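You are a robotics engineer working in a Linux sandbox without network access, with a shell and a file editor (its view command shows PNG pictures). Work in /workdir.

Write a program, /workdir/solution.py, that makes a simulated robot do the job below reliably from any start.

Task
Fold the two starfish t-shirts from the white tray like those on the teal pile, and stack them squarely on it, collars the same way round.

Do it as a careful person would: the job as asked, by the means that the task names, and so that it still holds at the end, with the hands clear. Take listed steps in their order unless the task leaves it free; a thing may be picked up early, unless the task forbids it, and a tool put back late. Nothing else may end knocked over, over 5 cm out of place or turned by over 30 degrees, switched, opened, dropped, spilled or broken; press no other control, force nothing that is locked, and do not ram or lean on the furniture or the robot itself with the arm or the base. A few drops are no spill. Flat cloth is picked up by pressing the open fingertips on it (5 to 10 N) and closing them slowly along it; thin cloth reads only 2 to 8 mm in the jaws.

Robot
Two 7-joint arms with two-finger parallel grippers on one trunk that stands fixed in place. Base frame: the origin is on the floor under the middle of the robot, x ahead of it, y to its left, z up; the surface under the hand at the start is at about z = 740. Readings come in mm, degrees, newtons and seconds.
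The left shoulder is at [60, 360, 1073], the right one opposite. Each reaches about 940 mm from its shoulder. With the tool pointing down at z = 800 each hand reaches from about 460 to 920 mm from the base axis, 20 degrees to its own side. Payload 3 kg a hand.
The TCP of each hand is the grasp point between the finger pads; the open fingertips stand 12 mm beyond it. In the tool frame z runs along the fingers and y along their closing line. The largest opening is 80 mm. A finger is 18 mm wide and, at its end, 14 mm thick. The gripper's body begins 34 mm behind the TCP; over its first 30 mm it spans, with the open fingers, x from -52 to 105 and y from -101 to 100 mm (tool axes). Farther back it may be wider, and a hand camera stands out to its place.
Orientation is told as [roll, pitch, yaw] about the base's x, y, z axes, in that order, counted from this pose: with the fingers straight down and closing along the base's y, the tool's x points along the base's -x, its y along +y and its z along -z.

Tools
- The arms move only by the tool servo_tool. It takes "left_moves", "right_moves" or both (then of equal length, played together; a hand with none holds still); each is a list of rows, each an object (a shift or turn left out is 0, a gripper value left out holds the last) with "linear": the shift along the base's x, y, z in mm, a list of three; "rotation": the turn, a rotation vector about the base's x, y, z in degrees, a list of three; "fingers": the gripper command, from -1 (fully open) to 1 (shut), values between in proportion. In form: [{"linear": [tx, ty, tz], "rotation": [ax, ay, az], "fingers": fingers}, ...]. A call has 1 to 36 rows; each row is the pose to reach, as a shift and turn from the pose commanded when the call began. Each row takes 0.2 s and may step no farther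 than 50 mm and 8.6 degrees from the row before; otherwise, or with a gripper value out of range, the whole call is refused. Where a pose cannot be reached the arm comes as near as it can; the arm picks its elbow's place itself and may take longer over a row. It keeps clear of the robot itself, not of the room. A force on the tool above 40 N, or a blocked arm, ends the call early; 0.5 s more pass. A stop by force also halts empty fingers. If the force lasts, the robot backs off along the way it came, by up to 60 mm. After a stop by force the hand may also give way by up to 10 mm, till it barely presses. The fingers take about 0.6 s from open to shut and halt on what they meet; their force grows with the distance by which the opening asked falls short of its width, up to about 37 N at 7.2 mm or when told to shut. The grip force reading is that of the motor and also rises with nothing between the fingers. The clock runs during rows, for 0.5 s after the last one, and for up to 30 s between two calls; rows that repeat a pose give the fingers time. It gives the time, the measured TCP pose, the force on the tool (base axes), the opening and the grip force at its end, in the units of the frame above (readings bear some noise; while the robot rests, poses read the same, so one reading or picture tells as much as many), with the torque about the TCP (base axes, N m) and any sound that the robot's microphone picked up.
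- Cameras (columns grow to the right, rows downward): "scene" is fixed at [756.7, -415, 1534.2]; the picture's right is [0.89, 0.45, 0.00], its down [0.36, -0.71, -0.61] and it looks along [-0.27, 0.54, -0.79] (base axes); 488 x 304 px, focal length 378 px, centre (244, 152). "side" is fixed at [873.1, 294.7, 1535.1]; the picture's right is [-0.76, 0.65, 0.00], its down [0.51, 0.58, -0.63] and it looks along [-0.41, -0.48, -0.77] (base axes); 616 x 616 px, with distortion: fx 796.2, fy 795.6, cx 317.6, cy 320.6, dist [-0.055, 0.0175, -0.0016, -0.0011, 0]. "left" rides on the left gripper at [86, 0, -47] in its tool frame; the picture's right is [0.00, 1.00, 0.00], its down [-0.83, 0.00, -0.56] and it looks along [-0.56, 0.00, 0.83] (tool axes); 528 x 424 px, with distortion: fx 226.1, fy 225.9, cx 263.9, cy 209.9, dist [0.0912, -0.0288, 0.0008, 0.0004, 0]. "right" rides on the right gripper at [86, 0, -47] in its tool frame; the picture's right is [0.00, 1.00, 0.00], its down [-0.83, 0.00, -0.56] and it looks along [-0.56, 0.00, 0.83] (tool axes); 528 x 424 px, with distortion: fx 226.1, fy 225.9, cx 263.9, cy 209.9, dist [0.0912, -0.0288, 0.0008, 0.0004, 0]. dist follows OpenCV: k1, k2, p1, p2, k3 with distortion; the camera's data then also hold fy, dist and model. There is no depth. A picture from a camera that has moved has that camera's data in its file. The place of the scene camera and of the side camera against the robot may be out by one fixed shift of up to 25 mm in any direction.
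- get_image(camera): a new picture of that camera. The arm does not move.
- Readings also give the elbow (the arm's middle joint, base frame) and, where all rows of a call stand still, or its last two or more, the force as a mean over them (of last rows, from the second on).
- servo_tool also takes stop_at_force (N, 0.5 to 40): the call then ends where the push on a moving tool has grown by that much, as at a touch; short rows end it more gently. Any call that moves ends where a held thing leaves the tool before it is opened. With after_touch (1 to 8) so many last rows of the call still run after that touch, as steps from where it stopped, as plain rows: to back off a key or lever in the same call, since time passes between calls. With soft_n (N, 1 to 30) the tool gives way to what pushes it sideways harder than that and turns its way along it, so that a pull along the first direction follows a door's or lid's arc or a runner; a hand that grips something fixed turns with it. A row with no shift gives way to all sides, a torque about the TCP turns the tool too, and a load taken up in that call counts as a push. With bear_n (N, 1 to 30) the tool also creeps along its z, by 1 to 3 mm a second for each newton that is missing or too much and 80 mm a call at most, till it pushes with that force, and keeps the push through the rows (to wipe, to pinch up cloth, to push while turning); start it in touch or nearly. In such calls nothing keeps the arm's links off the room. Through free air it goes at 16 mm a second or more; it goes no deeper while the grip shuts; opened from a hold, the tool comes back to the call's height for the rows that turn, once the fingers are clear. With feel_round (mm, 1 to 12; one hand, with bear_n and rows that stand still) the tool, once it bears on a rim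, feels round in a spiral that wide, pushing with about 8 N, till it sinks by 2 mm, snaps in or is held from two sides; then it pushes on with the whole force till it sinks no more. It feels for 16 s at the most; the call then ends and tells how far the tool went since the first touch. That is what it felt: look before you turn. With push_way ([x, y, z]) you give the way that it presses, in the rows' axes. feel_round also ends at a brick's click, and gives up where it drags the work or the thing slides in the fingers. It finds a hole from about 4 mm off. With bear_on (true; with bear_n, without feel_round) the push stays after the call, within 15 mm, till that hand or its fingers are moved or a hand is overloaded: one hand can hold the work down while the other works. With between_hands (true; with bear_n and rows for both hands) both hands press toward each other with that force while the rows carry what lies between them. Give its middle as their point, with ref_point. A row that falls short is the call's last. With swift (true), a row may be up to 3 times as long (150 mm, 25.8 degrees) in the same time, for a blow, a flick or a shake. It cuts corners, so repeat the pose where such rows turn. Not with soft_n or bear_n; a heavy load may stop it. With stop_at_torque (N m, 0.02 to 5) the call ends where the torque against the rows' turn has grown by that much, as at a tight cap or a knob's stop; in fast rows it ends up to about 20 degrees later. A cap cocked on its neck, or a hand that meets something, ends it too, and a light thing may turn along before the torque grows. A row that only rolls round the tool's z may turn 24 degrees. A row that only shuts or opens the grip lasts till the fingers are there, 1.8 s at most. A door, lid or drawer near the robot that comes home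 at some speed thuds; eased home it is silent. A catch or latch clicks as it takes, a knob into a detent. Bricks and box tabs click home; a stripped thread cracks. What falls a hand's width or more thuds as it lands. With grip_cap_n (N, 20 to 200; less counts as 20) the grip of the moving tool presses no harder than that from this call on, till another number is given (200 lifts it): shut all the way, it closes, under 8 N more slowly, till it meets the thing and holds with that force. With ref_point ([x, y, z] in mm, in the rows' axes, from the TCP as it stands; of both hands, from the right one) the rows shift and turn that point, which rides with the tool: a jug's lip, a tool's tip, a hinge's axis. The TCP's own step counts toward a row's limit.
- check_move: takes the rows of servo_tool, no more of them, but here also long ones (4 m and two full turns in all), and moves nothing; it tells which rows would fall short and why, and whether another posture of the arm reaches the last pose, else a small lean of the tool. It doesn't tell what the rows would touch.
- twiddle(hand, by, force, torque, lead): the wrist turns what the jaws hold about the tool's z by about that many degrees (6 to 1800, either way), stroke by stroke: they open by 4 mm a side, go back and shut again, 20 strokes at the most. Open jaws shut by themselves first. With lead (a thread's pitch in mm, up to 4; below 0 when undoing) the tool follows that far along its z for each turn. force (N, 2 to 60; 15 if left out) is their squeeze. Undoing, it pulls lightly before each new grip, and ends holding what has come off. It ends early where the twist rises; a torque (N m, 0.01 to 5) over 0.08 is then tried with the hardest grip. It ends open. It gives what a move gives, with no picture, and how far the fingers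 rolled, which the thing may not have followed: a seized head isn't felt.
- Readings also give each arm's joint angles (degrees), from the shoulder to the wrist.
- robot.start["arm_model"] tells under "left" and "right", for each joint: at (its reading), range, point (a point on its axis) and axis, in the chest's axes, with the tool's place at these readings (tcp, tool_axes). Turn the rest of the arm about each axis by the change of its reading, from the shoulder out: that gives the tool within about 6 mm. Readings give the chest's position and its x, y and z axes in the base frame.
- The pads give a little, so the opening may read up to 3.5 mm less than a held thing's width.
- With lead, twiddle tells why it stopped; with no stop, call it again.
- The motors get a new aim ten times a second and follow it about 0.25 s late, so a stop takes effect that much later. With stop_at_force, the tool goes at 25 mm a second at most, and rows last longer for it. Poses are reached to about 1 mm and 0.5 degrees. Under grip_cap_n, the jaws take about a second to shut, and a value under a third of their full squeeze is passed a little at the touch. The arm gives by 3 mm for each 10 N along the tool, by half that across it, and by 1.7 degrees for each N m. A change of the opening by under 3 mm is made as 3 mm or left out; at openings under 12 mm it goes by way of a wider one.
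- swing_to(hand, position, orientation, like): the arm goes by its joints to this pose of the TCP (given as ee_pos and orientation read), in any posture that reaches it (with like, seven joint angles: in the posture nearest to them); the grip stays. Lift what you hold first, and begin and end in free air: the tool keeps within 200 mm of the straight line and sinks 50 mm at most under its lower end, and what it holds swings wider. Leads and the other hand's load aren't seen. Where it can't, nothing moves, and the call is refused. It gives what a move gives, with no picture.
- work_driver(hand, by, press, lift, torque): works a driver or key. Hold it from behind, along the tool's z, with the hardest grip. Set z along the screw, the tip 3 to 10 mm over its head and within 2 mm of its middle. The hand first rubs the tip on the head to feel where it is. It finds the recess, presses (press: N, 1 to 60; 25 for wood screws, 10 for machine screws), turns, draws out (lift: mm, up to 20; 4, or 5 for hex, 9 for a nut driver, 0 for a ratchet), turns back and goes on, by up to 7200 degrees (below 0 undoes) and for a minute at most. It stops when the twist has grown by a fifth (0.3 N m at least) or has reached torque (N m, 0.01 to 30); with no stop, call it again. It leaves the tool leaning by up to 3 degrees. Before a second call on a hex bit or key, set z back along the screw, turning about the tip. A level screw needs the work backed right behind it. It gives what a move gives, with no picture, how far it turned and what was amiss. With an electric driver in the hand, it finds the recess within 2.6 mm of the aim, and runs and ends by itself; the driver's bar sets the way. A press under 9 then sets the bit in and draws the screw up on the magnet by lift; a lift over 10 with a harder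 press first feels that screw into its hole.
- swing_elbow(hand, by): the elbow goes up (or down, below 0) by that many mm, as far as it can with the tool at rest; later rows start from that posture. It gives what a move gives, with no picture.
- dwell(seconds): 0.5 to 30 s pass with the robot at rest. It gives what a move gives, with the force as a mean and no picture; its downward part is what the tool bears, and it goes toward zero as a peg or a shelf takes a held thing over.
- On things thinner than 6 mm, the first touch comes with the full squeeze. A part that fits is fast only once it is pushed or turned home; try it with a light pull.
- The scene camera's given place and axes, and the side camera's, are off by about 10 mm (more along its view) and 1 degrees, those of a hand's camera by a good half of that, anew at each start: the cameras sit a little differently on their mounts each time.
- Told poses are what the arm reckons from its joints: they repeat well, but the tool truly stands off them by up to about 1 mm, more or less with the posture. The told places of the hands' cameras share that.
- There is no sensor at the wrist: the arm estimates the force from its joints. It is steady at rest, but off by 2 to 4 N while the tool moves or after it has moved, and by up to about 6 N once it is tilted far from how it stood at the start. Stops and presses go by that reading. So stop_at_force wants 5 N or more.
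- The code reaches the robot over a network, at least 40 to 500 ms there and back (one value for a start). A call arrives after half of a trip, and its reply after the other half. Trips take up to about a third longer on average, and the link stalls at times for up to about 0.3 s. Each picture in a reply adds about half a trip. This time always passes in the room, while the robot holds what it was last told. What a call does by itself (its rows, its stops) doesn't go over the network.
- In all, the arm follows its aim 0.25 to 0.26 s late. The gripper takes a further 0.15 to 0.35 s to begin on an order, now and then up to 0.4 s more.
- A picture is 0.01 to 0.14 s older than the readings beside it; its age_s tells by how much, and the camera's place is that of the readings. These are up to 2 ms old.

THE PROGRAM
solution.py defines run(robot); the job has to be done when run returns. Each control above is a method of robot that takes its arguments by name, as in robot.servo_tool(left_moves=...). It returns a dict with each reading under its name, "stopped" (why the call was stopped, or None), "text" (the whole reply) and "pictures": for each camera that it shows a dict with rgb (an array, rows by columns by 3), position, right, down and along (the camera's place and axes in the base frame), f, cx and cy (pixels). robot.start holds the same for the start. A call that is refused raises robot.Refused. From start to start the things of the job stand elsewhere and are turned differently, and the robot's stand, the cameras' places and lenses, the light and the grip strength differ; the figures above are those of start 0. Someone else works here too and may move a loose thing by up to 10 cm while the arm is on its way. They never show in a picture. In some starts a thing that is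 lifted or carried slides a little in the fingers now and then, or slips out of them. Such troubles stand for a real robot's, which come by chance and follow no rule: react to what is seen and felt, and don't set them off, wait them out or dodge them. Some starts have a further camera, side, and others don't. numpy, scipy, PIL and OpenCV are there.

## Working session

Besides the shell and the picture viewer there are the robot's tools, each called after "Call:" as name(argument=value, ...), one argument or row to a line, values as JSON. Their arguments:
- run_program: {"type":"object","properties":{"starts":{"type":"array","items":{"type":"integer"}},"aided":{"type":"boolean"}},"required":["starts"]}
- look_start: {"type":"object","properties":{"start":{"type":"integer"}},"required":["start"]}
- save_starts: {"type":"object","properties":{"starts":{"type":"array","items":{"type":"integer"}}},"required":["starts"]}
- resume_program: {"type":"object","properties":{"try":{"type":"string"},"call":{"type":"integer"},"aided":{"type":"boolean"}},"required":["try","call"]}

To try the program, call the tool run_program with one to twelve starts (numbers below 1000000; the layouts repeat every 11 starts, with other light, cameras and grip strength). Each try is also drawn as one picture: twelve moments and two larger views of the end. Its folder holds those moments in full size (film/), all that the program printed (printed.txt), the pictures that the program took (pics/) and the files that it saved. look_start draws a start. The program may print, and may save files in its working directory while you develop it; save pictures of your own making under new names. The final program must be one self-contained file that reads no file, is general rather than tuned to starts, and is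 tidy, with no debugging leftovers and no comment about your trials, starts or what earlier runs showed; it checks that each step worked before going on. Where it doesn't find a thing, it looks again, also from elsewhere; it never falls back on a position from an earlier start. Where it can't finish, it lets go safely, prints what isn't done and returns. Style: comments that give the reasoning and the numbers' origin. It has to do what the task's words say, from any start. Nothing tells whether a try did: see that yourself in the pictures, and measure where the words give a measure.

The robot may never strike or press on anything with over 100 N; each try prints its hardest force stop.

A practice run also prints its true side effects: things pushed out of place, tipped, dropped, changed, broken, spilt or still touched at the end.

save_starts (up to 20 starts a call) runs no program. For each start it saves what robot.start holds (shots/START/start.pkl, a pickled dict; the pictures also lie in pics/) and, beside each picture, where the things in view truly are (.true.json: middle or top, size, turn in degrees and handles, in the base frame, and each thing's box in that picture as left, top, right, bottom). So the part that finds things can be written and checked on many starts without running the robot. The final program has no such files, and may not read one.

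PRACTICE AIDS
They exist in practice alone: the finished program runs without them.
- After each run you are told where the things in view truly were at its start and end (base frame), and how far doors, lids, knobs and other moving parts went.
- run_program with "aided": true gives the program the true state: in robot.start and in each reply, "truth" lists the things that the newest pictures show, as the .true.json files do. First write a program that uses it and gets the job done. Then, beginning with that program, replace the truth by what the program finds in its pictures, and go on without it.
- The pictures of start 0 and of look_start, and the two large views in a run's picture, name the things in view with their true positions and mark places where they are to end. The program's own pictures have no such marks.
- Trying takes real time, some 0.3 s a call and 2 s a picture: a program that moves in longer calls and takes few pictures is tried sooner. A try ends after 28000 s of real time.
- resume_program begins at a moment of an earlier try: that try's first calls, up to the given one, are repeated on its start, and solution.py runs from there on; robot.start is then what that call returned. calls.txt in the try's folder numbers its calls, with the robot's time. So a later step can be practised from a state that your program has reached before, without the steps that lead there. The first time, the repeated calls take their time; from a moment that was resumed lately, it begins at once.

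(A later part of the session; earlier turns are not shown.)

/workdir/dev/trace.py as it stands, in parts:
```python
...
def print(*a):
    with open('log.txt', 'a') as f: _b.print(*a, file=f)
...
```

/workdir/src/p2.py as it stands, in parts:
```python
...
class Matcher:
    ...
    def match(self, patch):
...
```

```bash
cd /workdir; for s in 26 37; do echo == $s; cut -c1-220 runs/020_start$s/log.txt | tail -40; ls runs/020_start$s; done
```

```text
== 26
Setback: the tray moved between two views
  9 _do/let_go                   n= 1 t= 14.4 dt=4.0 real=3 |l [410, 210, 975] F=[1, 0, -1] g=40.0 |r [608, 1, 1144] F=[0, 0, 0] g=40.0
 10 _do/let_go                   n= 1 t= 15.3 dt=0.9 real=1 |l [410, 210, 975] F=[1, 0, 0] g=40.0 |r [608, 1, 1144] F=[0, 0, 0] g=40.0
 11 survey/find_work_place       n= 2 t= 17.2 dt=1.9 real=2 |l [410, 211, 975] F=[1, 0, -1] g=40.0 |r [573, -118, 1145] F=[0, -1, 0] g=80.0
 13 _do/survey                   n= 1 t= 19.4 dt=2.2 real=2 |l [410, 209, 975] F=[0, 0, -2] g=40.0 |r [571, -122, 1144] F=[0, 0, 0] g=80.0
  TRAY (array([447., -15.]), np.float64(8.7), np.float64(1.016)) shift [0. 0. 0.] edge 147.0 work [ 510. -120.]
 15 _do/survey                   n= 8 t= 22.6 dt=3.2 real=3 |l [410, 210, 974] F=[1, -1, 0] g=40.0 |r [393, 16, 1144] F=[1, 0, -1] g=80.0
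 17 _do/survey                   n= 8 t= 25.4 dt=2.8 real=3 |l [410, 210, 975] F=[0, -1, 0] g=40.0 |r [509, -14, 1145] F=[-1, 0, 2] g=80.0
  TRAY (array([446., -17.]), np.float64(8.8), np.float64(1.014)) shift [0. 0. 0.] edge 147.0 work [ 510. -120.]
  TRAY (array([447., -17.]), np.float64(9.1), np.float64(1.014)) shift [0. 0. 0.] edge 147.0 work [ 510. -120.]
  TRAY (array([445., -17.]), np.float64(8.8), np.float64(1.0)) shift [0. 0. 0.] edge 147.0 work [ 510. -120.]
  TRAY (array([448., -17.]), np.float64(9.1), np.float64(1.0)) shift [0. 0. 0.] edge 147.0 work [ 510. -120.]
 19 survey/find_work_place       n= 2 t= 28.8 dt=3.4 real=2 |l [410, 211, 975] F=[1, -1, 1] g=40.0 |r [572, -120, 1144] F=[-1, 0, 0] g=80.0
 21 _do/slide_tray               n= 1 t= 30.2 dt=1.4 real=1 |l [410, 209, 975] F=[1, -2, 0] g=40.0 |r [573, -120, 1143] F=[0, 0, 0] g=80.0
  TRAY (array([544.,  -2.]), np.float64(9.0), np.float64(0.993)) shift [ 0.5  1.7 -6.1] edge 143.0 work [ 510. -120.]
 23 _do/slide_tray               n= 3 t= 32.7 dt=2.5 real=2 |l [410, 211, 975] F=[1, -1, 1] g=40.0 |r [651, -75, 900] F=[0, 0, 0] g=44.0
 24 _do/slide_tray               n= 3 t= 34.1 dt=1.4 real=1 |r [652, -76, 773] F=[0, 0, 0] g=44.0
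 25 _do/slide_tray               n= 1 t= 36.2 dt=2.1 real=2 |r [652, -76, 772] F=[0, 0, 0] g=0.0
Setback: the right hand is empty
 26 _do/let_go                   n= 1 t= 37.5 dt=1.3 real=1 |l [410, 210, 975] F=[2, -2, 0] g=40.0 |r [652, -76, 772] F=[0, 0, -1] g=40.0
 27 _do/let_go                   n= 4 t= 39.1 dt=1.6 real=1 |l [410, 210, 975] F=[2, -2, 0] g=40.0 |r [651, -77, 910] F=[0, 0, 0] g=40.0
 28 _do/slide_tray               n= 3 t= 40.4 dt=1.3 real=1 |l [410, 210, 975] F=[1, -2, 0] g=40.0 |r [572, -120, 1145] F=[0, 0, -1] g=80.0
  TRAY (array([544.,  -2.]), np.float64(9.2), np.float64(0.994)) shift [ 0.5  1.7 -6.1] edge 143.0 work [ 510. -120.]
 30 _do/slide_tray               n= 3 t= 43.5 dt=3.1 real=2 |l [410, 210, 975] F=[1, -2, -1] g=40.0 |r [653, -76, 901] F=[-1, 0, 0] g=44.0
 31 _do/slide_tray               n= 3 t= 45.6 dt=2.1 real=2 |r [651, -75, 772] F=[0, 0, 0] g=44.0
 32 _do/slide_tray               n= 1 t= 47.5 dt=1.9 real=2 |r [651, -75, 771] F=[0, 0, 0] g=0.0
Setback: the right hand is empty
 33 _do/let_go                   n= 1 t= 48.8 dt=1.3 real=1 |l [410, 210, 975] F=[1, -3, 0] g=40.0 |r [651, -75, 771] F=[0, 0, 0] g=40.0
 34 _do/let_go                   n= 4 t= 50.4 dt=1.6 real=2 |l [410, 210, 975] F=[0, -2, 1] g=40.0 |r [651, -75, 910] F=[0, 1, 0] g=40.0
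 35 _do/slide_tray               n= 3 t= 51.8 dt=1.4 real=2 |l [410, 210, 975] F=[1, -2, 0] g=40.0 |r [572, -120, 1144] F=[0, 1, 0] g=80.0
  TRAY (array([544.,  -2.]), np.float64(9.1), np.float64(0.994)) shift [ 0.5  1.7 -6.1] edge 143.0 work [ 510. -120.]
 37 _do/slide_tray               n= 3 t= 54.7 dt=2.9 real=3 |l [410, 210, 975] F=[2, -2, 0] g=40.0 |r [652, -76, 900] F=[0, 0, 1] g=44.0
 38 _do/slide_tray               n= 3 t= 56.8 dt=2.1 real=3 |r [651, -76, 771] F=[0, 0, 0] g=44.0
 39 _do/slide_tray               n= 1 t= 58.7 dt=1.9 real=2 |r [651, -76, 771] F=[0, 0, 0] g=0.0
Setback: the right hand is empty
 40 _do/let_go                   n= 1 t= 60.2 dt=1.5 real=2 |l [410, 210, 975] F=[1, -2, -2] g=40.0 |r [651, -76, 771] F=[0, 0, 0] g=40.0
 41 _do/let_go                   n= 4 t= 61.8 dt=1.6 real=2 |l [410, 210, 975] F=[1, -2, -1] g=40.0 |r [651, -76, 910] F=[0, 0, 0] g=40.0
 42 run/let_go                   n= 1 t= 62.7 dt=0.9 real=1 |l [410, 210, 975] F=[1, -2, -1] g=40.0 |r [651, -76, 910] F=[0, 0, 0] g=40.0
 43 run/let_go                   n= 1 t= 63.7 dt=1.0 real=1 |l [410, 210, 975] F=[1, -2, -1] g=40.0 |r [651, -76, 910] F=[0, 0, 0] g=40.0
Not done: 3 tries to slide tray failed
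calls.txt
film
film.png
log.txt
pics
printed.txt
solution.py
== 37
  1 survey/find_work_place       n= 3 t=  2.2 dt=2.2 real=2 |l [409, 210, 974] F=[0, 1, 0] g=79.9 |r [573, -121, 1144] F=[0, -1, 0] g=79.9
  3 _do/survey                   n= 1 t=  4.2 dt=2.0 real=1 |l [411, 210, 976] F=[1, 0, 1] g=79.9 |r [571, -119, 1146] F=[0, 0, 0] g=79.9
  TRAY (array([542.,  -2.]), np.float64(9.0), np.float64(1.009)) shift [0. 0. 0.] edge 145.0 work [ 510. -120.]
  5 _do/survey                   n= 8 t=  7.3 dt=3.1 real=3 |l [410, 210, 975] F=[3, 0, 0] g=79.9 |r [488, 28, 1144] F=[0, 1, 0] g=79.9
  7 _do/survey                   n= 8 t= 10.2 dt=2.9 real=4 |l [410, 210, 974] F=[2, -1, 0] g=79.9 |r [604, -2, 1143] F=[0, 1, -1] g=79.9
  TRAY (array([451., -12.]), np.float64(8.6), np.float64(1.01)) shift [0. 0. 0.] edge 145.0 work [ 510. -120.]
  TRAY (array([573.,   4.]), np.float64(9.8), np.float64(1.002)) shift [0. 0. 0.] edge 145.0 work [ 510. -120.]
  TRAY (array([517., -20.]), np.float64(8.7), np.float64(0.975)) shift [0. 0. 0.] edge 145.0 work [ 510. -120.]
  TRAY (array([484., -26.]), np.float64(9.2), np.float64(0.971)) shift [0. 0. 0.] edge 145.0 work [ 510. -120.]
Setback: the tray moved between two views
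  9 _do/let_go                   n= 1 t= 13.5 dt=3.3 real=3 |l [410, 210, 974] F=[2, -1, 0] g=40.0 |r [603, -2, 1144] F=[0, 2, -1] g=40.0
 10 _do/let_go                   n= 1 t= 14.4 dt=0.9 real=2 |l [410, 210, 974] F=[2, -1, -1] g=40.0 |r [603, -2, 1144] F=[1, 2, -1] g=40.0
 11 survey/find_work_place       n= 2 t= 16.3 dt=1.9 real=2 |l [410, 211, 975] F=[2, -1, 1] g=40.0 |r [572, -120, 1144] F=[1, 0, 1] g=79.9
 13 _do/survey                   n= 1 t= 18.3 dt=2.0 real=2 |l [410, 209, 975] F=[2, 0, 2] g=40.0 |r [573, -119, 1145] F=[0, 0, 1] g=79.9
  TRAY (array([541.,  -2.]), np.float64(9.1), np.float64(1.007)) shift [0. 0. 0.] edge 145.0 work [ 510. -120.]
 15 _do/survey                   n= 8 t= 21.4 dt=3.1 real=2 |l [410, 210, 975] F=[0, 0, 0] g=40.0 |r [486, 29, 1144] F=[1, -1, -1] g=79.9
 17 _do/survey                   n= 8 t= 24.1 dt=2.7 real=3 |l [410, 210, 975] F=[1, -2, 1] g=40.0 |r [603, -3, 1143] F=[-1, 0, -2] g=79.9
  TRAY (array([451., -12.]), np.float64(8.7), np.float64(1.01)) shift [0. 0. 0.] edge 145.0 work [ 510. -120.]
  TRAY (array([575.,   4.]), np.float64(10.1), np.float64(0.997)) shift [0. 0. 0.] edge 145.0 work [ 510. -120.]
  TRAY (array([518., -20.]), np.float64(8.7), np.float64(0.975)) shift [0. 0. 0.] edge 145.0 work [ 510. -120.]
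  TRAY (array([482., -27.]), np.float64(9.1), np.float64(0.975)) shift [0. 0. 0.] edge 145.0 work [ 510. -120.]
Setback: the tray moved between two views
 19 _do/let_go                   n= 1 t= 27.5 dt=3.4 real=5 |l [410, 210, 975] F=[1, -2, 1] g=40.0 |r [603, -3, 1144] F=[0, 1, -1] g=40.0
 20 _do/let_go                   n= 1 t= 28.4 dt=0.9 real=3 |l [410, 210, 975] F=[1, -2, 1] g=40.0 |r [603, -3, 1144] F=[0, 1, -1] g=40.0
 21 survey/find_work_place       n= 2 t= 30.2 dt=1.8 real=2 |l [410, 211, 975] F=[0, -2, 1] g=40.0 |r [572, -120, 1145] F=[0, 0, 0] g=79.9
 23 _do/survey                   n= 1 t= 32.2 dt=2.0 real=3 |l [410, 209, 975] F=[0, -1, 0] g=40.0 |r [572, -120, 1144] F=[0, 0, 0] g=79.9
  TRAY (array([541.,  -3.]), np.float64(8.9), np.float64(1.008)) shift [0. 0. 0.] edge 145.0 work [ 510. -120.]
 25 _do/survey                   n= 8 t= 35.3 dt=3.1 real=3 |l [411, 210, 975] F=[1, -2, 1] g=40.0 |r [488, 28, 1144] F=[0, 0, 1] g=79.9
 27 _do/survey                   n= 8 t= 38.0 dt=2.7 real=2 |l [410, 210, 975] F=[2, 1, 1] g=40.0 |r [603, -2, 1143] F=[1, 1, 1] g=79.9
  TRAY (array([451., -12.]), np.float64(8.6), np.float64(1.01)) shift [0. 0. 0.] edge 145.0 work [ 510. -120.]
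  TRAY (array([576.,   4.]), np.float64(10.1), np.float64(0.994)) shift [0. 0. 0.] edge 145.0 work [ 510. -120.]
  TRAY (array([519., -20.]), np.float64(8.6), np.float64(0.977)) shift [0. 0. 0.] edge 145.0 work [ 510. -120.]
  TRAY (array([484., -27.]), np.float64(9.0), np.float64(0.969)) shift [0. 0. 0.] edge 145.0 work [ 510. -120.]
Setback: the tray moved between two views
 29 _do/let_go                   n= 1 t= 41.4 dt=3.4 real=3 |l [409, 210, 975] F=[2, 1, 0] g=40.0 |r [603, -2, 1144] F=[0, 2, 1] g=40.0
 30 _do/let_go                   n= 1 t= 42.4 dt=1.0 real=2 |l [409, 210, 975] F=[2, 1, 0] g=40.0 |r [603, -2, 1144] F=[0, 1, 1] g=40.0
 31 run/let_go                   n= 1 t= 43.3 dt=0.9 real=1 |l [409, 210, 975] F=[2, 1, 0] g=40.0 |r [603, -2, 1144] F=[0, 2, 1] g=40.0
 32 run/let_go                   n= 1 t= 44.2 dt=0.9 real=1 |l [409, 210, 975] F=[2, 1, 0] g=40.0 |r [603, -2, 1144] F=[0, 2, 1] g=40.0
Not done: 3 tries to survey failed
calls.txt
film
film.png
log.txt
pics
printed.txt
solution.py
```

```bash
cd /workdir; for s in 27 28 29 30 31 32 33 34 35 36; do echo == $s; grep -E "RESULT|Setback|letting" runs/020_start$s/log.txt | cut -c1-200; done
```

```text
== 27
RESULT None view=1 area=24 ov=0.239 s=0.940 off=[ 427. -197.] ang=72 up=False [27, 132, 70, 65, 207, 80]
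RESULT ('shake', 'straight', 24, 0) view=5 area=75 ov=0.673 s=0.942 off=[93. 38.] ang=146 up=False [12, 15, 16, 8, 164, 11]
RESULT ('shoulder-shoulder', 'far', 122, 'straight', 24, 0) view=6 area=100 ov=0.944 s=0.934 off=[ 26. -12.] ang=7 up=True [9, 13, 19, 4, 4, 4]
RESULT ('hem-sleeve', 'far', 122, 'concave', 6, 0) view=7 area=107 ov=0.948 s=0.962 off=[64. 22.] ang=-89 up=False [3, 21, 6, 2, 9, 3]
RESULT ('hem-sleeve', 'far', 122, 'convex', 6, 18) view=8 area=103 ov=0.915 s=0.950 off=[54. -0.] ang=-128 up=True [4, 16, 11, 3, 28, 3]
RESULT ('shoulder-shoulder', 'far', 122, 'convex', 6, 18) view=9 area=95 ov=0.896 s=0.927 off=[28. -0.] ang=-1 up=False [15, 4, 22, 15, 9, 15]
RESULT ('pull',) view=10 area=92 ov=0.912 s=0.917 off=[40. 12.] ang=4 up=False [8, 11, 3, 26, 7, 17]
RESULT ('hem-hem', 'near', 135, 'convex', 24, 0) view=11 area=97 ov=0.886 s=0.953 off=[-9.  1.] ang=1 up=False [27, 3, 59, 21, 4, 49]
RESULT ('hem-hem', 'far', 122, 'convex', 6, 0) view=12 area=102 ov=0.894 s=0.966 off=[-17.   7.] ang=-0 up=False [23, 3, 52, 15, 3, 45]
RESULT ('pull',) view=13 area=98 ov=0.886 s=0.946 off=[-10. -10.] ang=-6 up=False [16, 14, 11, 4, 20, 27]
RESULT ('shoulder-shoulder', 'far', 122, 'concave', 24, 18) view=14 area=109 ov=0.958 s=0.964 off=[36. -4.] ang=1 up=False [2, 4, 4, 7, 3, 11]
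RESULT ('hem-hem', 'near', 150, 'concave', 24, 18) view=15 area=111 ov=0.945 s=0.991 off=[-11.   4.] ang=1 up=False [2, 3, 21, 10, 3, 44]
RESULT ('pull',) view=16 area=100 ov=0.896 s=0.957 off=[-3.  3.] ang=2 up=False [24, 3, 14, 16, 4, 32]
RESULT ('hem-hem', 'near', 150, 'convex', 6, 0) view=17 area=106 ov=0.927 s=0.966 off=[-13.   8.] ang=0 up=False [5, 7, 21, 13, 3, 42]
RESULT ('pull',) view=18 area=98 ov=0.893 s=0.932 off=[-10.   3.] ang=0 up=False [16, 7, 15, 14, 5, 13]
== 28
RESULT None view=1 area=24 ov=0.234 s=0.944 off=[277. 265.] ang=122 up=True [145, 42, 150, 200, 113, 207]
RESULT ('shake', 'concave', 24, 0) view=5 area=79 ov=0.707 s=0.935 off=[90. -5.] ang=139 up=True [17, 13, 14, 3, 149, 15]
RESULT ('shoulder-shoulder', 'far', 122, 'convex', 24, 18) view=6 area=99 ov=0.888 s=0.943 off=[ 40. -10.] ang=3 up=False [18, 6, 23, 28, 5, 6]
RESULT ('hem-hem', 'far', 122, 'convex', 6, 0) view=7 area=107 ov=0.912 s=0.984 off=[-6. -1.] ang=2 up=False [4, 7, 37, 15, 3, 53]
RESULT ('hem-hem', 'near', 135, 'straight', 24, 0) view=8 area=111 ov=0.932 s=0.987 off=[-7.  9.] ang=3 up=False [4, 2, 38, 10, 7, 34]
RESULT ('shoulder-shoulder', 'near', 135, 'convex', 24, 18) view=9 area=115 ov=0.955 s=0.989 off=[36. -3.] ang=2 up=False [6, 1, 17, 7, 8, 20]
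RESULT ('pull',) view=10 area=102 ov=0.914 s=0.936 off=[ 42. -21.] ang=0 up=False [8, 13, 7, 18, 4, 6]
RESULT ('hem-hem', 'near', 150, 'convex', 24, 0) view=11 area=111 ov=0.926 s=0.992 off=[-9.  1.] ang=1 up=False [5, 1, 38, 15, 6, 30]
RESULT ('pull',) view=12 area=102 ov=0.916 s=0.942 off=[-8.  2.] ang=1 up=False [12, 5, 5, 18, 9, 9]
RESULT ('hem-hem', 'near', 118, 'straight', 24, 0) view=13 area=110 ov=0.935 s=0.982 off=[-10.   4.] ang=1 up=False [3, 4, 27, 13, 4, 23]
RESULT ('pull',) view=14 area=99 ov=0.907 s=0.937 off=[-4. 11.] ang=3 up=False [9, 4, 9, 23, 12, 16]
RESULT ('hem-hem', 'near', 150, 'concave', 6, 18) view=15 area=114 ov=0.948 s=0.993 off=[-26.   7.] ang=-2 up=False [3, 5, 21, 9, 5, 23]
RESULT ('pull',) view=16 area=99 ov=0.906 s=0.941 off=[-12.  16.] ang=0 up=False [12, 5, 6, 25, 9, 17]
RESULT ('hem-hem', 'near', 135, 'straight', 24, 0) view=17 area=110 ov=0.937 s=0.979 off=[-12.   6.] ang=1 up=False [4, 4, 21, 11, 4, 21]
RESULT ('pull',) view=18 area=103 ov=0.904 s=0.949 off=[-9. -1.] ang=2 up=False [8, 13, 5, 23, 3, 9]
RESULT ('hem-hem', 'near', 135, 'convex', 24, 0) view=19 area=112 ov=0.928 s=0.988 off=[-16.   7.] ang=2 up=False [6, 8, 31, 8, 3, 22]
RESULT ('shoulder-shoulder', 'near', 150, 'convex', 6, 18) view=20 area=115 ov=0.963 s=0.986 off=[ 50. -11.] ang=-0 up=False [4, 2, 4, 14, 4, 7]
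== 29
RESULT None view=1 area=23 ov=0.226 s=0.942 off=[414. 110.] ang=24 up=True [162, 45, 171, 151, 90, 173]
Setback: stopped in row 17 (left hand): the held thing left the tool; the commanded pose is now the measured one
RESULT ('setback',) view=6 area=43 ov=0.482 s=0.882 off=[-146. -228.] ang=164 up=False [79, 122, 124, 15, 41, 29]
RESULT ('shake', 'concave', 6, 18) view=8 area=56 ov=0.560 s=0.896 off=[76.  8.] ang=-136 up=False [13, 114, 11, 102, 55, 124]
Setback: the right hand is empty
RESULT ('setback',) view=11 area=37 ov=0.392 s=0.908 off=[-106.  180.] ang=-139 up=False [45, 108, 87, 58, 137, 88]
RESULT ('shake', 'straight', 24, 0) view=13 area=68 ov=0.605 s=0.932 off=[88. 20.] ang=148 up=True [60, 17, 64, 2, 144, 20]
RESULT ('shoulder-shoulder', 'far', 122, 'concave', 6, 0) view=14 area=94 ov=0.898 s=0.924 off=[31. -4.] ang=5 up=False [16, 11, 8, 21, 7, 12]
RESULT ('hem-hem', 'near', 118, 'concave', 24, 0) view=15 area=107 ov=0.923 s=0.969 off=[-11.   7.] ang=1 up=False [5, 6, 29, 9, 6, 36]
RESULT ('pull',) view=16 area=101 ov=0.907 s=0.933 off=[-13.  -5.] ang=-2 up=False [8, 5, 13, 13, 16, 17]
RESULT ('hem-hem', 'near', 118, 'convex', 6, 0) view=17 area=107 ov=0.927 s=0.972 off=[-15.   3.] ang=5 up=False [8, 3, 28, 10, 3, 37]
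RESULT ('shoulder-shoulder', 'near', 135, 'convex', 6, 0) view=18 area=111 ov=0.953 s=0.973 off=[39.  3.] ang=3 up=False [3, 2, 12, 8, 5, 10]
RESULT ('shoulder-shoulder', 'near', 135, 'convex', 24, 0) view=19 area=114 ov=0.963 s=0.982 off=[41.  4.] ang=1 up=False [6, 3, 13, 7, 4, 5]
RESULT ('pull',) view=20 area=104 ov=0.902 s=0.963 off=[52. -5.] ang=3 up=False [10, 11, 12, 26, 3, 9]
RESULT ('hem-hem', 'near', 150, 'concave', 6, 0) view=21 area=105 ov=0.916 s=0.970 off=[-21.  -0.] ang=6 up=False [3, 7, 32, 24, 6, 40]
RESULT ('pull',) view=22 area=99 ov=0.904 s=0.930 off=[-19.  -9.] ang=6 up=False [8, 9, 4, 16, 3, 16]
RESULT ('shoulder-shoulder', 'near', 135, 'straight', 6, 18) view=23 area=111 ov=0.958 s=0.976 off=[46.  4.] ang=1 up=False [6, 8, 8, 8, 4, 8]
== 30
RESULT None view=1 area=24 ov=0.235 s=0.952 off=[ 427. -266.] ang=62 up=False [46, 115, 58, 62, 204, 97]
RESULT ('shake', 'straight', 6, 18) view=5 area=78 ov=0.719 s=0.932 off=[97. 68.] ang=153 up=True [9, 4, 5, 5, 150, 16]
RESULT ('shoulder-shoulder', 'far', 122, 'concave', 6, 0) view=6 area=105 ov=0.935 s=0.951 off=[25.  1.] ang=2 up=False [11, 4, 29, 7, 5, 16]
RESULT ('shoulder-shoulder', 'near', 150, 'concave', 24, 0) view=7 area=110 ov=0.948 s=0.970 off=[36. -5.] ang=3 up=False [10, 4, 10, 16, 4, 7]
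RESULT ('hem-hem', 'near', 135, 'convex', 6, 0) view=8 area=108 ov=0.942 s=0.972 off=[-11.  -9.] ang=-0 up=False [3, 3, 26, 11, 4, 37]
RESULT ('shoulder-shoulder', 'near', 135, 'straight', 6, 0) view=9 area=112 ov=0.971 s=0.977 off=[39. -8.] ang=1 up=False [4, 3, 4, 10, 3, 12]
RESULT ('pull',) view=10 area=104 ov=0.927 s=0.941 off=[ 53. -14.] ang=3 up=False [7, 5, 11, 13, 6, 7]
RESULT ('hem-hem', 'near', 135, 'straight', 24, 0) view=11 area=108 ov=0.928 s=0.979 off=[-17.  -1.] ang=1 up=False [4, 1, 28, 12, 3, 41]
RESULT ('pull',) view=12 area=99 ov=0.904 s=0.934 off=[-11.  -2.] ang=-1 up=False [20, 4, 9, 16, 8, 13]
RESULT ('hem-hem', 'near', 135, 'straight', 24, 0) view=13 area=108 ov=0.932 s=0.979 off=[-14.   5.] ang=1 up=False [6, 3, 25, 9, 2, 37]
RESULT ('pull',) view=14 area=99 ov=0.903 s=0.927 off=[-10.   5.] ang=0 up=False [16, 6, 7, 11, 11, 24]
RESULT ('hem-hem', 'near', 118, 'concave', 6, 0) view=15 area=107 ov=0.936 s=0.966 off=[-18.   5.] ang=-0 up=False [6, 4, 21, 7, 2, 29]
RESULT ('pull',) view=16 area=101 ov=0.926 s=0.931 off=[-17.  -1.] ang=-1 up=False [11, 6, 4, 8, 6, 20]
Setback: the right hand is empty
While letting go: stopped in row 1 (right hand): the force on the tool passed its limit at 40 N (the readings are from after the stop); the commanded pose is now the measured one
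RESULT ('setback',) view=17 area=103 ov=0.929 s=0.938 off=[-20.   4.] ang=-1 up=False [9, 9, 7, 5, 10, 17]
RESULT ('shoulder-shoulder', 'near', 118, 'convex', 24, 0) view=18 area=107 ov=0.951 s=0.968 off=[22.  6.] ang=-2 up=False [4, 3, 27, 6, 3, 25]
RESULT ('pull',) view=19 area=98 ov=0.909 s=0.932 off=[33.  7.] ang=-0 up=False [17, 4, 4, 24, 8, 8]
RESULT ('hem-hem', 'near', 150, 'convex', 6, 0) view=20 area=106 ov=0.921 s=0.973 off=[-5. 11.] ang=-1 up=False [6, 6, 28, 10, 2, 42]
RESULT ('hem-hem', 'near', 150, 'convex', 24, 0) view=21 area=107 ov=0.931 s=0.968 off=[-12.  -6.] ang=-0 up=False [6, 7, 25, 11, 5, 35]
== 31
RESULT None view=1 area=24 ov=0.231 s=0.948 off=[236. 159.] ang=83 up=True [139, 187, 173, 52, 134, 77]
RESULT ('shake', 'concave', 24, 0) view=5 area=68 ov=0.673 s=0.901 off=[91. 34.] ang=-149 up=False [5, 141, 11, 20, 17, 16]
RESULT ('shoulder-shoulder', 'far', 122, 'straight', 24, 18) view=6 area=92 ov=0.887 s=0.921 off=[39.  9.] ang=-4 up=False [18, 12, 6, 13, 9, 31]
RESULT ('hem-hem', 'far', 122, 'straight', 6, 0) view=7 area=107 ov=0.930 s=0.973 off=[-13.  -6.] ang=1 up=False [1, 2, 35, 5, 4, 47]
RESULT ('pull',) view=8 area=99 ov=0.918 s=0.936 off=[-16.  -4.] ang=0 up=False [11, 8, 16, 12, 7, 25]
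RESULT ('shoulder-shoulder', 'near', 135, 'straight', 24, 18) view=9 area=112 ov=0.969 s=0.973 off=[52. -3.] ang=-3 up=False [4, 4, 12, 9, 3, 5]
RESULT ('pull',) view=10 area=100 ov=0.897 s=0.945 off=[ 65. -10.] ang=-5 up=False [15, 17, 10, 12, 12, 8]
RESULT ('shoulder-shoulder', 'near', 135, 'convex', 6, 0) view=11 area=112 ov=0.969 s=0.981 off=[41.  1.] ang=2 up=False [6, 4, 4, 13, 4, 5]
RESULT ('shoulder-shoulder', 'near', 135, 'straight', 6, 0) view=12 area=112 ov=0.952 s=0.988 off=[47. -8.] ang=-2 up=False [6, 7, 2, 19, 4, 3]
RESULT ('hem-hem', 'near', 150, 'straight', 24, 18) view=13 area=110 ov=0.933 s=0.976 off=[-13.  11.] ang=2 up=False [7, 5, 36, 4, 4, 26]
RESULT ('shoulder-shoulder', 'near', 135, 'concave', 6, 18) view=14 area=116 ov=0.969 s=0.987 off=[ 39. -13.] ang=-1 up=False [5, 4, 13, 4, 3, 7]
RESULT ('pull',) view=15 area=97 ov=0.859 s=0.958 off=[54. -4.] ang=-0 up=False [10, 24, 6, 24, 23, 13]
RESULT ('shoulder-shoulder', 'far', 122, 'convex', 24, 18) view=16 area=112 ov=0.961 s=0.980 off=[32.  0.] ang=-0 up=False [4, 4, 27, 7, 2, 5]
RESULT ('pull',) view=17 area=104 ov=0.910 s=0.951 off=[39.  5.] ang=2 up=False [8, 6, 6, 25, 3, 10]
RESULT ('hem-hem', 'near', 135, 'concave', 6, 18) view=18 area=107 ov=0.931 s=0.974 off=[-18.   5.] ang=4 up=False [3, 5, 30, 12, 5, 33]
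RESULT ('pull',) view=19 area=101 ov=0.913 s=0.940 off=[-15.  -6.] ang=4 up=False [7, 13, 8, 15, 5, 10]
RESULT ('shoulder-shoulder', 'near', 135, 'concave', 6, 0) view=20 area=111 ov=0.962 s=0.976 off=[39. -2.] ang=-1 up=False [3, 3, 5, 10, 3, 17]
== 32
RESULT None view=1 area=23 ov=0.227 s=0.940 off=[284. 132.] ang=123 up=True [148, 43, 149, 208, 115, 215]
RESULT ('shake', 'convex', 6, 18) view=5 area=56 ov=0.581 s=0.903 off=[156. -15.] ang=-65 up=True [158, 13, 176, 6, 44, 21]
RESULT ('hem-sleeve', 'far', 122, 'concave', 6, 0) view=6 area=106 ov=0.939 s=0.958 off=[59. 25.] ang=-87 up=True [3, 3, 19, 7, 8, 2]
RESULT ('hem-sleeve', 'far', 122, 'straight', 6, 18) view=7 area=108 ov=0.939 s=0.970 off=[68. 44.] ang=-81 up=False [3, 6, 28, 9, 9, 8]
RESULT ('hem-hem', 'far', 122, 'convex', 6, 18) view=8 area=110 ov=0.927 s=0.982 off=[-18.   1.] ang=5 up=False [2, 7, 42, 10, 3, 32]
RESULT ('hem-hem', 'near', 150, 'convex', 24, 18) view=9 area=110 ov=0.925 s=0.990 off=[-14.   9.] ang=2 up=False [10, 5, 47, 9, 2, 35]
RESULT ('pull',) view=10 area=103 ov=0.915 s=0.947 off=[-11.  13.] ang=2 up=False [8, 6, 24, 14, 9, 11]
RESULT ('shoulder-shoulder', 'near', 135, 'straight', 24, 0) view=11 area=113 ov=0.969 s=0.977 off=[40.  4.] ang=2 up=False [6, 4, 3, 8, 4, 10]
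RESULT ('hem-hem', 'near', 118, 'concave', 6, 18) view=12 area=109 ov=0.936 s=0.978 off=[-22.  -7.] ang=1 up=False [2, 4, 33, 10, 3, 29]
Setback: stopped in row 2 (right hand): the force on the tool passed its limit at 40 N (the readings are from after the stop); the commanded pose is now the measured one
RESULT ('setback',) view=13 area=109 ov=0.936 s=0.978 off=[-22.  -7.] ang=1 up=False [2, 3, 34, 10, 3, 28]
Setback: stopped in row 2 (right hand): the force on the tool passed its limit at 40 N (the readings are from after the stop); the commanded pose is now the measured one
RESULT ('setback',) view=14 area=110 ov=0.936 s=0.977 off=[-22.  -6.] ang=2 up=False [3, 3, 35, 12, 3, 27]
RESULT ('pull',) view=15 area=100 ov=0.906 s=0.931 off=[-16. -18.] ang=0 up=False [9, 12, 10, 15, 8, 12]
RESULT ('hem-hem', 'near', 135, 'concave', 6, 0) view=16 area=109 ov=0.946 s=0.970 off=[-15.   5.] ang=-3 up=False [8, 2, 26, 2, 2, 24]
RESULT ('pull',) view=17 area=102 ov=0.918 s=0.950 off=[-5.  8.] ang=-1 up=False [9, 10, 5, 20, 10, 9]
RESULT ('shoulder-shoulder', 'near', 135, 'concave', 24, 18) view=18 area=112 ov=0.969 s=0.971 off=[48.  4.] ang=2 up=False [7, 5, 9, 7, 4, 7]
RESULT ('shoulder-shoulder', 'near', 150, 'convex', 24, 18) view=19 area=113 ov=0.972 s=0.975 off=[52. -4.] ang=1 up=False [7, 4, 4, 6, 4, 9]
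RESULT ('shoulder-shoulder', 'near', 118, 'concave', 24, 0) view=20 area=111 ov=0.959 s=0.974 off=[31. -4.] ang=-1 up=False [6, 7, 23, 10, 9, 10]
RESULT ('pull',) view=21 area=95 ov=0.875 s=0.933 off=[47. 17.] ang=-3 up=False [13, 17, 8, 15, 29, 11]
RESULT ('shoulder-shoulder', 'far', 122, 'concave', 24, 0) view=22 area=113 ov=0.968 s=0.985 off=[30. -4.] ang=1 up=False [3, 4, 3, 12, 10, 2]
== 33
RESULT None view=1 area=23 ov=0.236 s=0.938 off=[ 425. -123.] ang=-89 up=True [100, 140, 89, 47, 124, 76]
RESULT ('shake', 'convex', 6, 0) view=5 area=72 ov=0.698 s=0.921 off=[93. 31.] ang=149 up=False [7, 20, 2, 4, 151, 8]
RESULT ('shoulder-shoulder', 'far', 122, 'concave', 24, 18) view=6 area=95 ov=0.918 s=0.926 off=[ 36. -12.] ang=2 up=True [11, 8, 6, 17, 4, 21]
RESULT ('sleeve-hem', 'far', 122, 'straight', 6, 18) view=7 area=110 ov=0.938 s=0.977 off=[61. 12.] ang=85 up=False [1, 2, 2, 12, 9, 38]
RESULT ('shoulder-shoulder', 'far', 122, 'concave', 6, 0) view=8 area=112 ov=0.980 s=0.970 off=[27.  3.] ang=1 up=False [4, 3, 5, 4, 5, 3]
RESULT ('hem-hem', 'near', 135, 'convex', 24, 18) view=9 area=110 ov=0.930 s=0.991 off=[-8. -2.] ang=-0 up=False [6, 5, 37, 10, 2, 47]
RESULT ('pull',) view=10 area=101 ov=0.907 s=0.936 off=[-11.  -7.] ang=-3 up=False [12, 8, 19, 6, 9, 21]
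RESULT ('hem-hem', 'near', 135, 'straight', 6, 18) view=11 area=111 ov=0.938 s=0.984 off=[-11.   0.] ang=4 up=False [3, 2, 38, 9, 4, 26]
RESULT ('pull',) view=12 area=101 ov=0.899 s=0.939 off=[ -9. -11.] ang=-0 up=False [11, 10, 9, 14, 12, 21]
RESULT ('shoulder-shoulder', 'near', 135, 'straight', 24, 18) view=13 area=111 ov=0.949 s=0.980 off=[56. -1.] ang=-0 up=False [11, 3, 25, 6, 4, 9]
RESULT ('pull',) view=14 area=98 ov=0.878 s=0.940 off=[ 67. -11.] ang=-1 up=False [14, 10, 8, 25, 14, 13]
RESULT ('shoulder-shoulder', 'far', 122, 'straight', 24, 18) view=15 area=106 ov=0.948 s=0.950 off=[42. -9.] ang=3 up=False [4, 7, 7, 6, 4, 24]
RESULT ('pull',) view=16 area=95 ov=0.842 s=0.966 off=[ 50. -23.] ang=1 up=False [12, 34, 9, 17, 33, 11]
RESULT ('shoulder-shoulder', 'far', 122, 'straight', 6, 18) view=17 area=113 ov=0.968 s=0.981 off=[36.  3.] ang=0 up=False [6, 4, 7, 11, 3, 4]
RESULT ('shoulder-shoulder', 'near', 150, 'concave', 24, 18) view=18 area=112 ov=0.951 s=0.973 off=[49. -3.] ang=1 up=False [9, 3, 5, 10, 7, 3]
RESULT ('shoulder-shoulder', 'near', 135, 'straight', 6, 0) view=19 area=108 ov=0.947 s=0.968 off=[51.  5.] ang=3 up=False [13, 4, 6, 18, 4, 5]
== 34
RESULT None view=1 area=23 ov=0.228 s=0.943 off=[266. 135.] ang=127 up=True [164, 44, 169, 203, 95, 213]
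Setback: stopped in row 15 (left hand): the held thing left the tool; the commanded pose is now the measured one
RESULT ('setback',) view=6 area=38 ov=0.421 s=0.892 off=[-162. -184.] ang=-164 up=True [23, 31, 52, 56, 163, 75]
RESULT ('shake', 'convex', 6, 0) view=8 area=59 ov=0.596 s=0.909 off=[95. 23.] ang=141 up=True [49, 10, 59, 15, 133, 11]
RESULT ('hem-hem', 'far', 122, 'straight', 24, 0) view=9 area=96 ov=0.874 s=0.940 off=[-38.  -8.] ang=72 up=True [10, 8, 4, 3, 41, 12]
RESULT ('shoulder-shoulder', 'far', 122, 'concave', 6, 18) view=10 area=108 ov=0.937 s=0.966 off=[40.  9.] ang=-1 up=True [5, 7, 46, 3, 9, 7]
RESULT ('hem-sleeve', 'far', 122, 'straight', 24, 0) view=11 area=110 ov=0.917 s=0.968 off=[44. 39.] ang=-90 up=False [4, 19, 9, 11, 17, 9]
RESULT ('shoulder-shoulder', 'far', 122, 'convex', 6, 18) view=12 area=111 ov=0.933 s=0.982 off=[ 45. -14.] ang=-0 up=True [11, 4, 35, 5, 16, 1]
RESULT ('hem-sleeve', 'far', 122, 'concave', 24, 0) view=13 area=115 ov=0.954 s=0.991 off=[30. 33.] ang=-88 up=False [4, 9, 4, 11, 5, 10]
RESULT ('shake', 'convex', 24, 18) view=15 area=58 ov=0.620 s=0.887 off=[108. -17.] ang=-139 up=False [15, 139, 14, 40, 15, 42]
RESULT ('sleeve-hem', 'far', 122, 'concave', 24, 0) view=16 area=94 ov=0.868 s=0.945 off=[82. 17.] ang=76 up=False [18, 18, 5, 29, 4, 34]
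RESULT ('hem-hem', 'far', 122, 'straight', 24, 18) view=17 area=109 ov=0.935 s=0.975 off=[-12.  -4.] ang=0 up=False [3, 4, 9, 4, 2, 49]
RESULT ('pull',) view=18 area=103 ov=0.937 s=0.951 off=[ -2. -28.] ang=-4 up=False [18, 9, 8, 7, 3, 23]
RESULT ('hem-hem', 'near', 150, 'convex', 6, 18) view=19 area=106 ov=0.923 s=0.968 off=[-20.   4.] ang=6 up=False [5, 6, 39, 6, 7, 23]
RESULT ('pull',) view=20 area=100 ov=0.921 s=0.932 off=[-20.   3.] ang=6 up=False [10, 5, 14, 8, 4, 27]
RESULT ('hem-hem', 'near', 150, 'straight', 6, 0) view=21 area=110 ov=0.933 s=0.988 off=[-17.   9.] ang=2 up=False [9, 4, 36, 9, 3, 33]
== 35
RESULT None view=1 area=23 ov=0.232 s=0.938 off=[244. -15.] ang=-125 up=True [146, 42, 146, 200, 109, 207]
RESULT ('shake', 'straight', 6, 18) view=5 area=85 ov=0.784 s=0.929 off=[ 97. -12.] ang=1 up=False [39, 17, 8, 47, 7, 15]
RESULT ('hem-hem', 'far', 122, 'concave', 24, 18) view=6 area=109 ov=0.941 s=0.971 off=[-15.  -5.] ang=1 up=False [6, 9, 26, 9, 3, 19]
RESULT ('pull',) view=7 area=98 ov=0.871 s=0.940 off=[  2. -14.] ang=-3 up=False [26, 19, 22, 16, 9, 7]
RESULT ('hem-hem', 'far', 122, 'concave', 6, 0) view=8 area=111 ov=0.930 s=0.985 off=[-18.   6.] ang=-1 up=False [7, 6, 35, 3, 5, 22]
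Setback: stopped in row 2 (right hand): the force on the tool passed its limit at 40 N (the readings are from after the stop); the commanded pose is now the measured one
RESULT ('setback',) view=9 area=111 ov=0.932 s=0.987 off=[-17.   6.] ang=-1 up=False [9, 6, 36, 4, 2, 22]
RESULT ('pull',) view=10 area=101 ov=0.888 s=0.956 off=[-11.  11.] ang=-2 up=False [14, 14, 10, 12, 19, 14]
RESULT ('shoulder-shoulder', 'far', 122, 'concave', 24, 0) view=11 area=111 ov=0.950 s=0.985 off=[30. -7.] ang=2 up=False [2, 4, 16, 14, 4, 3]
RESULT ('pull',) view=12 area=100 ov=0.871 s=0.940 off=[43. -3.] ang=-1 up=False [12, 18, 7, 16, 15, 10]
RESULT ('hem-hem', 'far', 122, 'concave', 6, 0) view=13 area=110 ov=0.935 s=0.988 off=[-20.  -9.] ang=2 up=False [3, 3, 28, 11, 3, 35]
RESULT ('pull',) view=14 area=102 ov=0.906 s=0.950 off=[-22.  -8.] ang=2 up=False [14, 9, 8, 10, 10, 7]
RESULT ('shoulder-shoulder', 'near', 150, 'concave', 6, 18) view=15 area=111 ov=0.965 s=0.968 off=[56. 12.] ang=0 up=False [12, 9, 5, 3, 2, 4]
RESULT ('hem-hem', 'near', 150, 'straight', 24, 18) view=16 area=113 ov=0.942 s=0.985 off=[-16.   1.] ang=-0 up=False [6, 5, 21, 3, 4, 30]
RESULT ('shoulder-shoulder', 'near', 150, 'straight', 6, 18) view=17 area=115 ov=0.972 s=0.984 off=[47. 10.] ang=1 up=False [5, 2, 10, 6, 4, 4]
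RESULT ('shoulder-shoulder', 'near', 135, 'straight', 24, 0) view=18 area=117 ov=0.978 s=0.992 off=[40.  3.] ang=0 up=False [3, 7, 9, 7, 3, 3]
RESULT ('hem-hem', 'near', 118, 'convex', 24, 0) view=19 area=111 ov=0.934 s=0.985 off=[-11.   4.] ang=0 up=False [1, 3, 41, 6, 4, 31]
RESULT ('pull',) view=20 area=103 ov=0.912 s=0.945 off=[-12.  -4.] ang=-1 up=False [11, 12, 16, 11, 4, 22]
Setback: the right hand is empty
RESULT ('setback',) view=21 area=106 ov=0.921 s=0.956 off=[-17.  -4.] ang=-0 up=False [7, 12, 20, 9, 5, 20]
Setback: the right hand is empty
While letting go: stopped in row 1 (right hand): the force on the tool passed its limit at 40 N (the readings are from after the stop); the commanded pose is now the measured one
RESULT ('setback',) view=22 area=108 ov=0.929 s=0.960 off=[-19.  -3.] ang=-1 up=False [6, 8, 20, 7, 7, 24]
RESULT ('pull',) view=23 area=100 ov=0.892 s=0.943 off=[-15.  -9.] ang=0 up=False [12, 19, 13, 15, 8, 10]
== 36
RESULT None view=1 area=24 ov=0.237 s=0.941 off=[ 437. -192.] ang=-84 up=False [99, 154, 73, 37, 130, 58]
RESULT ('shake', 'concave', 6, 0) view=5 area=75 ov=0.705 s=0.925 off=[89. 40.] ang=143 up=False [5, 34, 5, 7, 149, 19]
RESULT ('shoulder-shoulder', 'far', 122, 'concave', 6, 18) view=6 area=97 ov=0.907 s=0.925 off=[ 31. -10.] ang=4 up=True [17, 8, 18, 12, 5, 34]
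RESULT ('sleeve-hem', 'far', 122, 'convex', 6, 18) view=7 area=107 ov=0.940 s=0.961 off=[67. 14.] ang=90 up=False [2, 5, 2, 7, 14, 32]
RESULT ('shoulder-shoulder', 'far', 122, 'convex', 6, 18) view=8 area=111 ov=0.984 s=0.969 off=[29.  8.] ang=-0 up=False [4, 4, 4, 1, 5, 1]
RESULT ('hem-hem', 'near', 150, 'convex', 24, 0) view=9 area=110 ov=0.937 s=0.986 off=[-10.   2.] ang=-1 up=False [5, 5, 33, 13, 2, 43]
RESULT ('pull',) view=10 area=97 ov=0.897 s=0.929 off=[-10.  -5.] ang=-0 up=False [15, 12, 14, 13, 3, 23]
RESULT ('hem-hem', 'near', 150, 'straight', 24, 18) view=11 area=110 ov=0.944 s=0.978 off=[-13.   1.] ang=0 up=False [4, 5, 25, 7, 3, 33]
RESULT ('pull',) view=12 area=97 ov=0.914 s=0.921 off=[-8. -2.] ang=-1 up=False [14, 6, 5, 13, 9, 19]
RESULT ('shoulder-shoulder', 'near', 150, 'concave', 6, 0) view=13 area=108 ov=0.952 s=0.962 off=[56. -0.] ang=-1 up=False [14, 5, 5, 9, 4, 17]
RESULT ('pull',) view=14 area=97 ov=0.901 s=0.932 off=[68.  2.] ang=1 up=False [13, 9, 4, 22, 8, 21]
RESULT ('hem-hem', 'near', 118, 'convex', 24, 18) view=15 area=108 ov=0.937 s=0.977 off=[-13.   5.] ang=2 up=False [7, 3, 37, 6, 4, 35]
RESULT ('pull',) view=16 area=100 ov=0.913 s=0.936 off=[-14.  -1.] ang=1 up=False [15, 4, 8, 12, 8, 23]
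RESULT ('shoulder-shoulder', 'near', 150, 'convex', 6, 0) view=17 area=106 ov=0.931 s=0.963 off=[52.  7.] ang=1 up=False [7, 6, 20, 15, 2, 27]
RESULT ('shoulder-shoulder', 'near', 118, 'concave', 24, 0) view=18 area=107 ov=0.951 s=0.962 off=[32. -4.] ang=2 up=False [7, 5, 19, 10, 2, 18]
RESULT ('pull',) view=19 area=99 ov=0.907 s=0.943 off=[ 36. -13.] ang=4 up=False [11, 14, 5, 17, 9, 8]
RESULT ('hem-sleeve', 'near', 118, 'concave', 6, 0) view=20 area=98 ov=0.879 s=0.944 off=[55. -7.] ang=-119 up=True [8, 16, 35, 27, 18, 17]
Setback: a hand fell short of its aim
While letting go: a hand fell short of its aim
RESULT ('setback',) view=21 area=98 ov=0.874 s=0.950 off=[55. -7.] ang=-120 up=True [6, 21, 34, 26, 21, 15]
Setback: stopped in row 8 (left hand): the arm was blocked (arm near the other arm); the commanded pose is now the measured one
RESULT ('setback',) view=22 area=98 ov=0.875 s=0.950 off=[55. -8.] ang=-120 up=True [6, 20, 36, 28, 19, 16]
```

```bash
cd /workdir; cat > tmp/an20.py <<'E'
import re,glob,ast,numpy as np
rows=[]
for f in sorted(glob.glob('runs/020_start*/log.txt')):
    prev=None
    for l in open(f):
        if l.startswith('RESULT'):
            m=re.match(r"RESULT (None|\(.*?\)) view=(\d+) area=(\d+) ov=([\d.]+) s=([\d.]+) off=\[(.*?)\] ang=(\S+) up=(\w+) (\[.*\])",l)
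            act=ast.literal_eval(m[1]); r=dict(run=f.split('/')[1],act=act,view=int(m[2]),area=int(m[3]),ov=float(m[4]),s=float(m[5]),ang=float(m[7]),up=m[8],st=ast.literal_eval(m[9]),prev=prev)
            rows.append(r); prev=r
S=[r for r in rows if r['act'] and r['act'][0]=='shoulder-shoulder' and r['prev']['ov']>0.84]
for r in sorted(S,key=lambda r:r['act'][2]):
    print(r['run'][4:],r['view'],r['act'][2:],'prev',r['prev']['act'][0],r['prev']['ov'],'->',r['area'],r['ov'],r['s'],r['st'])
for k,name in ((2,'across'),(3,'profile'),(4,'relax'),(5,'lean')):
    for v in sorted({r['act'][k] for r in S}):
        T=[r for r in S if r['act'][k]==v]
        print(name,v,len(T),np.mean([r['area'] for r in T]).round(1),np.mean([r['ov'] for r in T]).round(3),np.mean([r['st'] for r in T],0).round(1))
open('tmp/S.txt','w').write(' '.join(f"runs/{r['run']}/v{r['view']:03d}.png" for r in sorted(S,key=lambda r:r['act'][2])))
E
python3 tmp/an20.py
```

```text
start30 18 (118, 'convex', 24, 0) prev setback 0.929 -> 107 0.951 0.968 [4, 3, 27, 6, 3, 25]
start32 20 (118, 'concave', 24, 0) prev shoulder-shoulder 0.972 -> 111 0.959 0.974 [6, 7, 23, 10, 9, 10]
start36 18 (118, 'concave', 24, 0) prev shoulder-shoulder 0.931 -> 107 0.951 0.962 [7, 5, 19, 10, 2, 18]
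start27 9 (122, 'convex', 6, 18) prev hem-sleeve 0.915 -> 95 0.896 0.927 [15, 4, 22, 15, 9, 15]
start27 14 (122, 'concave', 24, 18) prev pull 0.886 -> 109 0.958 0.964 [2, 4, 4, 7, 3, 11]
start31 16 (122, 'convex', 24, 18) prev pull 0.859 -> 112 0.961 0.98 [4, 4, 27, 7, 2, 5]
start32 22 (122, 'concave', 24, 0) prev pull 0.875 -> 113 0.968 0.985 [3, 4, 3, 12, 10, 2]
start33 8 (122, 'concave', 6, 0) prev sleeve-hem 0.938 -> 112 0.98 0.97 [4, 3, 5, 4, 5, 3]
start33 15 (122, 'straight', 24, 18) prev pull 0.878 -> 106 0.948 0.95 [4, 7, 7, 6, 4, 24]
start33 17 (122, 'straight', 6, 18) prev pull 0.842 -> 113 0.968 0.981 [6, 4, 7, 11, 3, 4]
start34 10 (122, 'concave', 6, 18) prev hem-hem 0.874 -> 108 0.937 0.966 [5, 7, 46, 3, 9, 7]
start34 12 (122, 'convex', 6, 18) prev hem-sleeve 0.917 -> 111 0.933 0.982 [11, 4, 35, 5, 16, 1]
start35 11 (122, 'concave', 24, 0) prev pull 0.888 -> 111 0.95 0.985 [2, 4, 16, 14, 4, 3]
start36 8 (122, 'convex', 6, 18) prev sleeve-hem 0.94 -> 111 0.984 0.969 [4, 4, 4, 1, 5, 1]
start28 9 (135, 'convex', 24, 18) prev hem-hem 0.932 -> 115 0.955 0.989 [6, 1, 17, 7, 8, 20]
start29 18 (135, 'convex', 6, 0) prev hem-hem 0.927 -> 111 0.953 0.973 [3, 2, 12, 8, 5, 10]
start29 19 (135, 'convex', 24, 0) prev shoulder-shoulder 0.953 -> 114 0.963 0.982 [6, 3, 13, 7, 4, 5]
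start29 23 (135, 'straight', 6, 18) prev pull 0.904 -> 111 0.958 0.976 [6, 8, 8, 8, 4, 8]
start30 9 (135, 'straight', 6, 0) prev hem-hem 0.942 -> 112 0.971 0.977 [4, 3, 4, 10, 3, 12]
start31 9 (135, 'straight', 24, 18) prev pull 0.918 -> 112 0.969 0.973 [4, 4, 12, 9, 3, 5]
start31 11 (135, 'convex', 6, 0) prev pull 0.897 -> 112 0.969 0.981 [6, 4, 4, 13, 4, 5]
start31 12 (135, 'straight', 6, 0) prev shoulder-shoulder 0.969 -> 112 0.952 0.988 [6, 7, 2, 19, 4, 3]
start31 14 (135, 'concave', 6, 18) prev hem-hem 0.933 -> 116 0.969 0.987 [5, 4, 13, 4, 3, 7]
start31 20 (135, 'concave', 6, 0) prev pull 0.913 -> 111 0.962 0.976 [3, 3, 5, 10, 3, 17]
start32 11 (135, 'straight', 24, 0) prev pull 0.915 -> 113 0.969 0.977 [6, 4, 3, 8, 4, 10]
start32 18 (135, 'concave', 24, 18) prev pull 0.918 -> 112 0.969 0.971 [7, 5, 9, 7, 4, 7]
start33 13 (135, 'straight', 24, 18) prev pull 0.899 -> 111 0.949 0.98 [11, 3, 25, 6, 4, 9]
start33 19 (135, 'straight', 6, 0) prev shoulder-shoulder 0.951 -> 108 0.947 0.968 [13, 4, 6, 18, 4, 5]
start35 18 (135, 'straight', 24, 0) prev shoulder-shoulder 0.972 -> 117 0.978 0.992 [3, 7, 9, 7, 3, 3]
start28 20 (150, 'convex', 6, 18) prev hem-hem 0.928 -> 115 0.963 0.986 [4, 2, 4, 14, 4, 7]
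start30 7 (150, 'concave', 24, 0) prev shoulder-shoulder 0.935 -> 110 0.948 0.97 [10, 4, 10, 16, 4, 7]
start32 19 (150, 'convex', 24, 18) prev shoulder-shoulder 0.969 -> 113 0.972 0.975 [7, 4, 4, 6, 4, 9]
start33 18 (150, 'concave', 24, 18) prev shoulder-shoulder 0.968 -> 112 0.951 0.973 [9, 3, 5, 10, 7, 3]
start35 15 (150, 'concave', 6, 18) prev pull 0.906 -> 111 0.965 0.968 [12, 9, 5, 3, 2, 4]
start35 17 (150, 'straight', 6, 18) prev hem-hem 0.942 -> 115 0.972 0.984 [5, 2, 10, 6, 4, 4]
start36 13 (150, 'concave', 6, 0) prev pull 0.914 -> 108 0.952 0.962 [14, 5, 5, 9, 4, 17]
start36 17 (150, 'convex', 6, 0) prev pull 0.913 -> 106 0.931 0.963 [7, 6, 20, 15, 2, 27]
across 118 3 108.3 0.954 [ 5.7  5.  23.   8.7  4.7 17.7]
across 122 11 109.2 0.953 [ 5.5  4.5 16.   7.7  6.4  6.9]
across 135 15 112.5 0.962 [5.9 4.1 9.5 9.4 4.  8.4]
across 150 8 111.2 0.957 [8.5 4.4 7.9 9.9 3.9 9.8]
profile concave 14 110.8 0.958 [ 6.4  4.8 12.   8.5  4.9  8.3]
profile convex 12 110.2 0.953 [ 6.4  3.4 15.8  8.7  5.5 10.8]
profile straight 11 111.8 0.962 [6.2 4.8 8.5 9.8 3.6 7.9]
relax 6 19 110.4 0.956 [ 7.   4.5 11.4  9.3  4.9  8.3]
relax 24 18 111.4 0.959 [ 5.6  4.2 12.9  8.6  4.6  9.8]
lean 0 18 110.8 0.959 [ 5.9  4.3 10.3 10.9  4.3 10.1]
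lean 18 19 110.9 0.957 [ 6.7  4.4 13.9  7.1  5.2  7.9]
```

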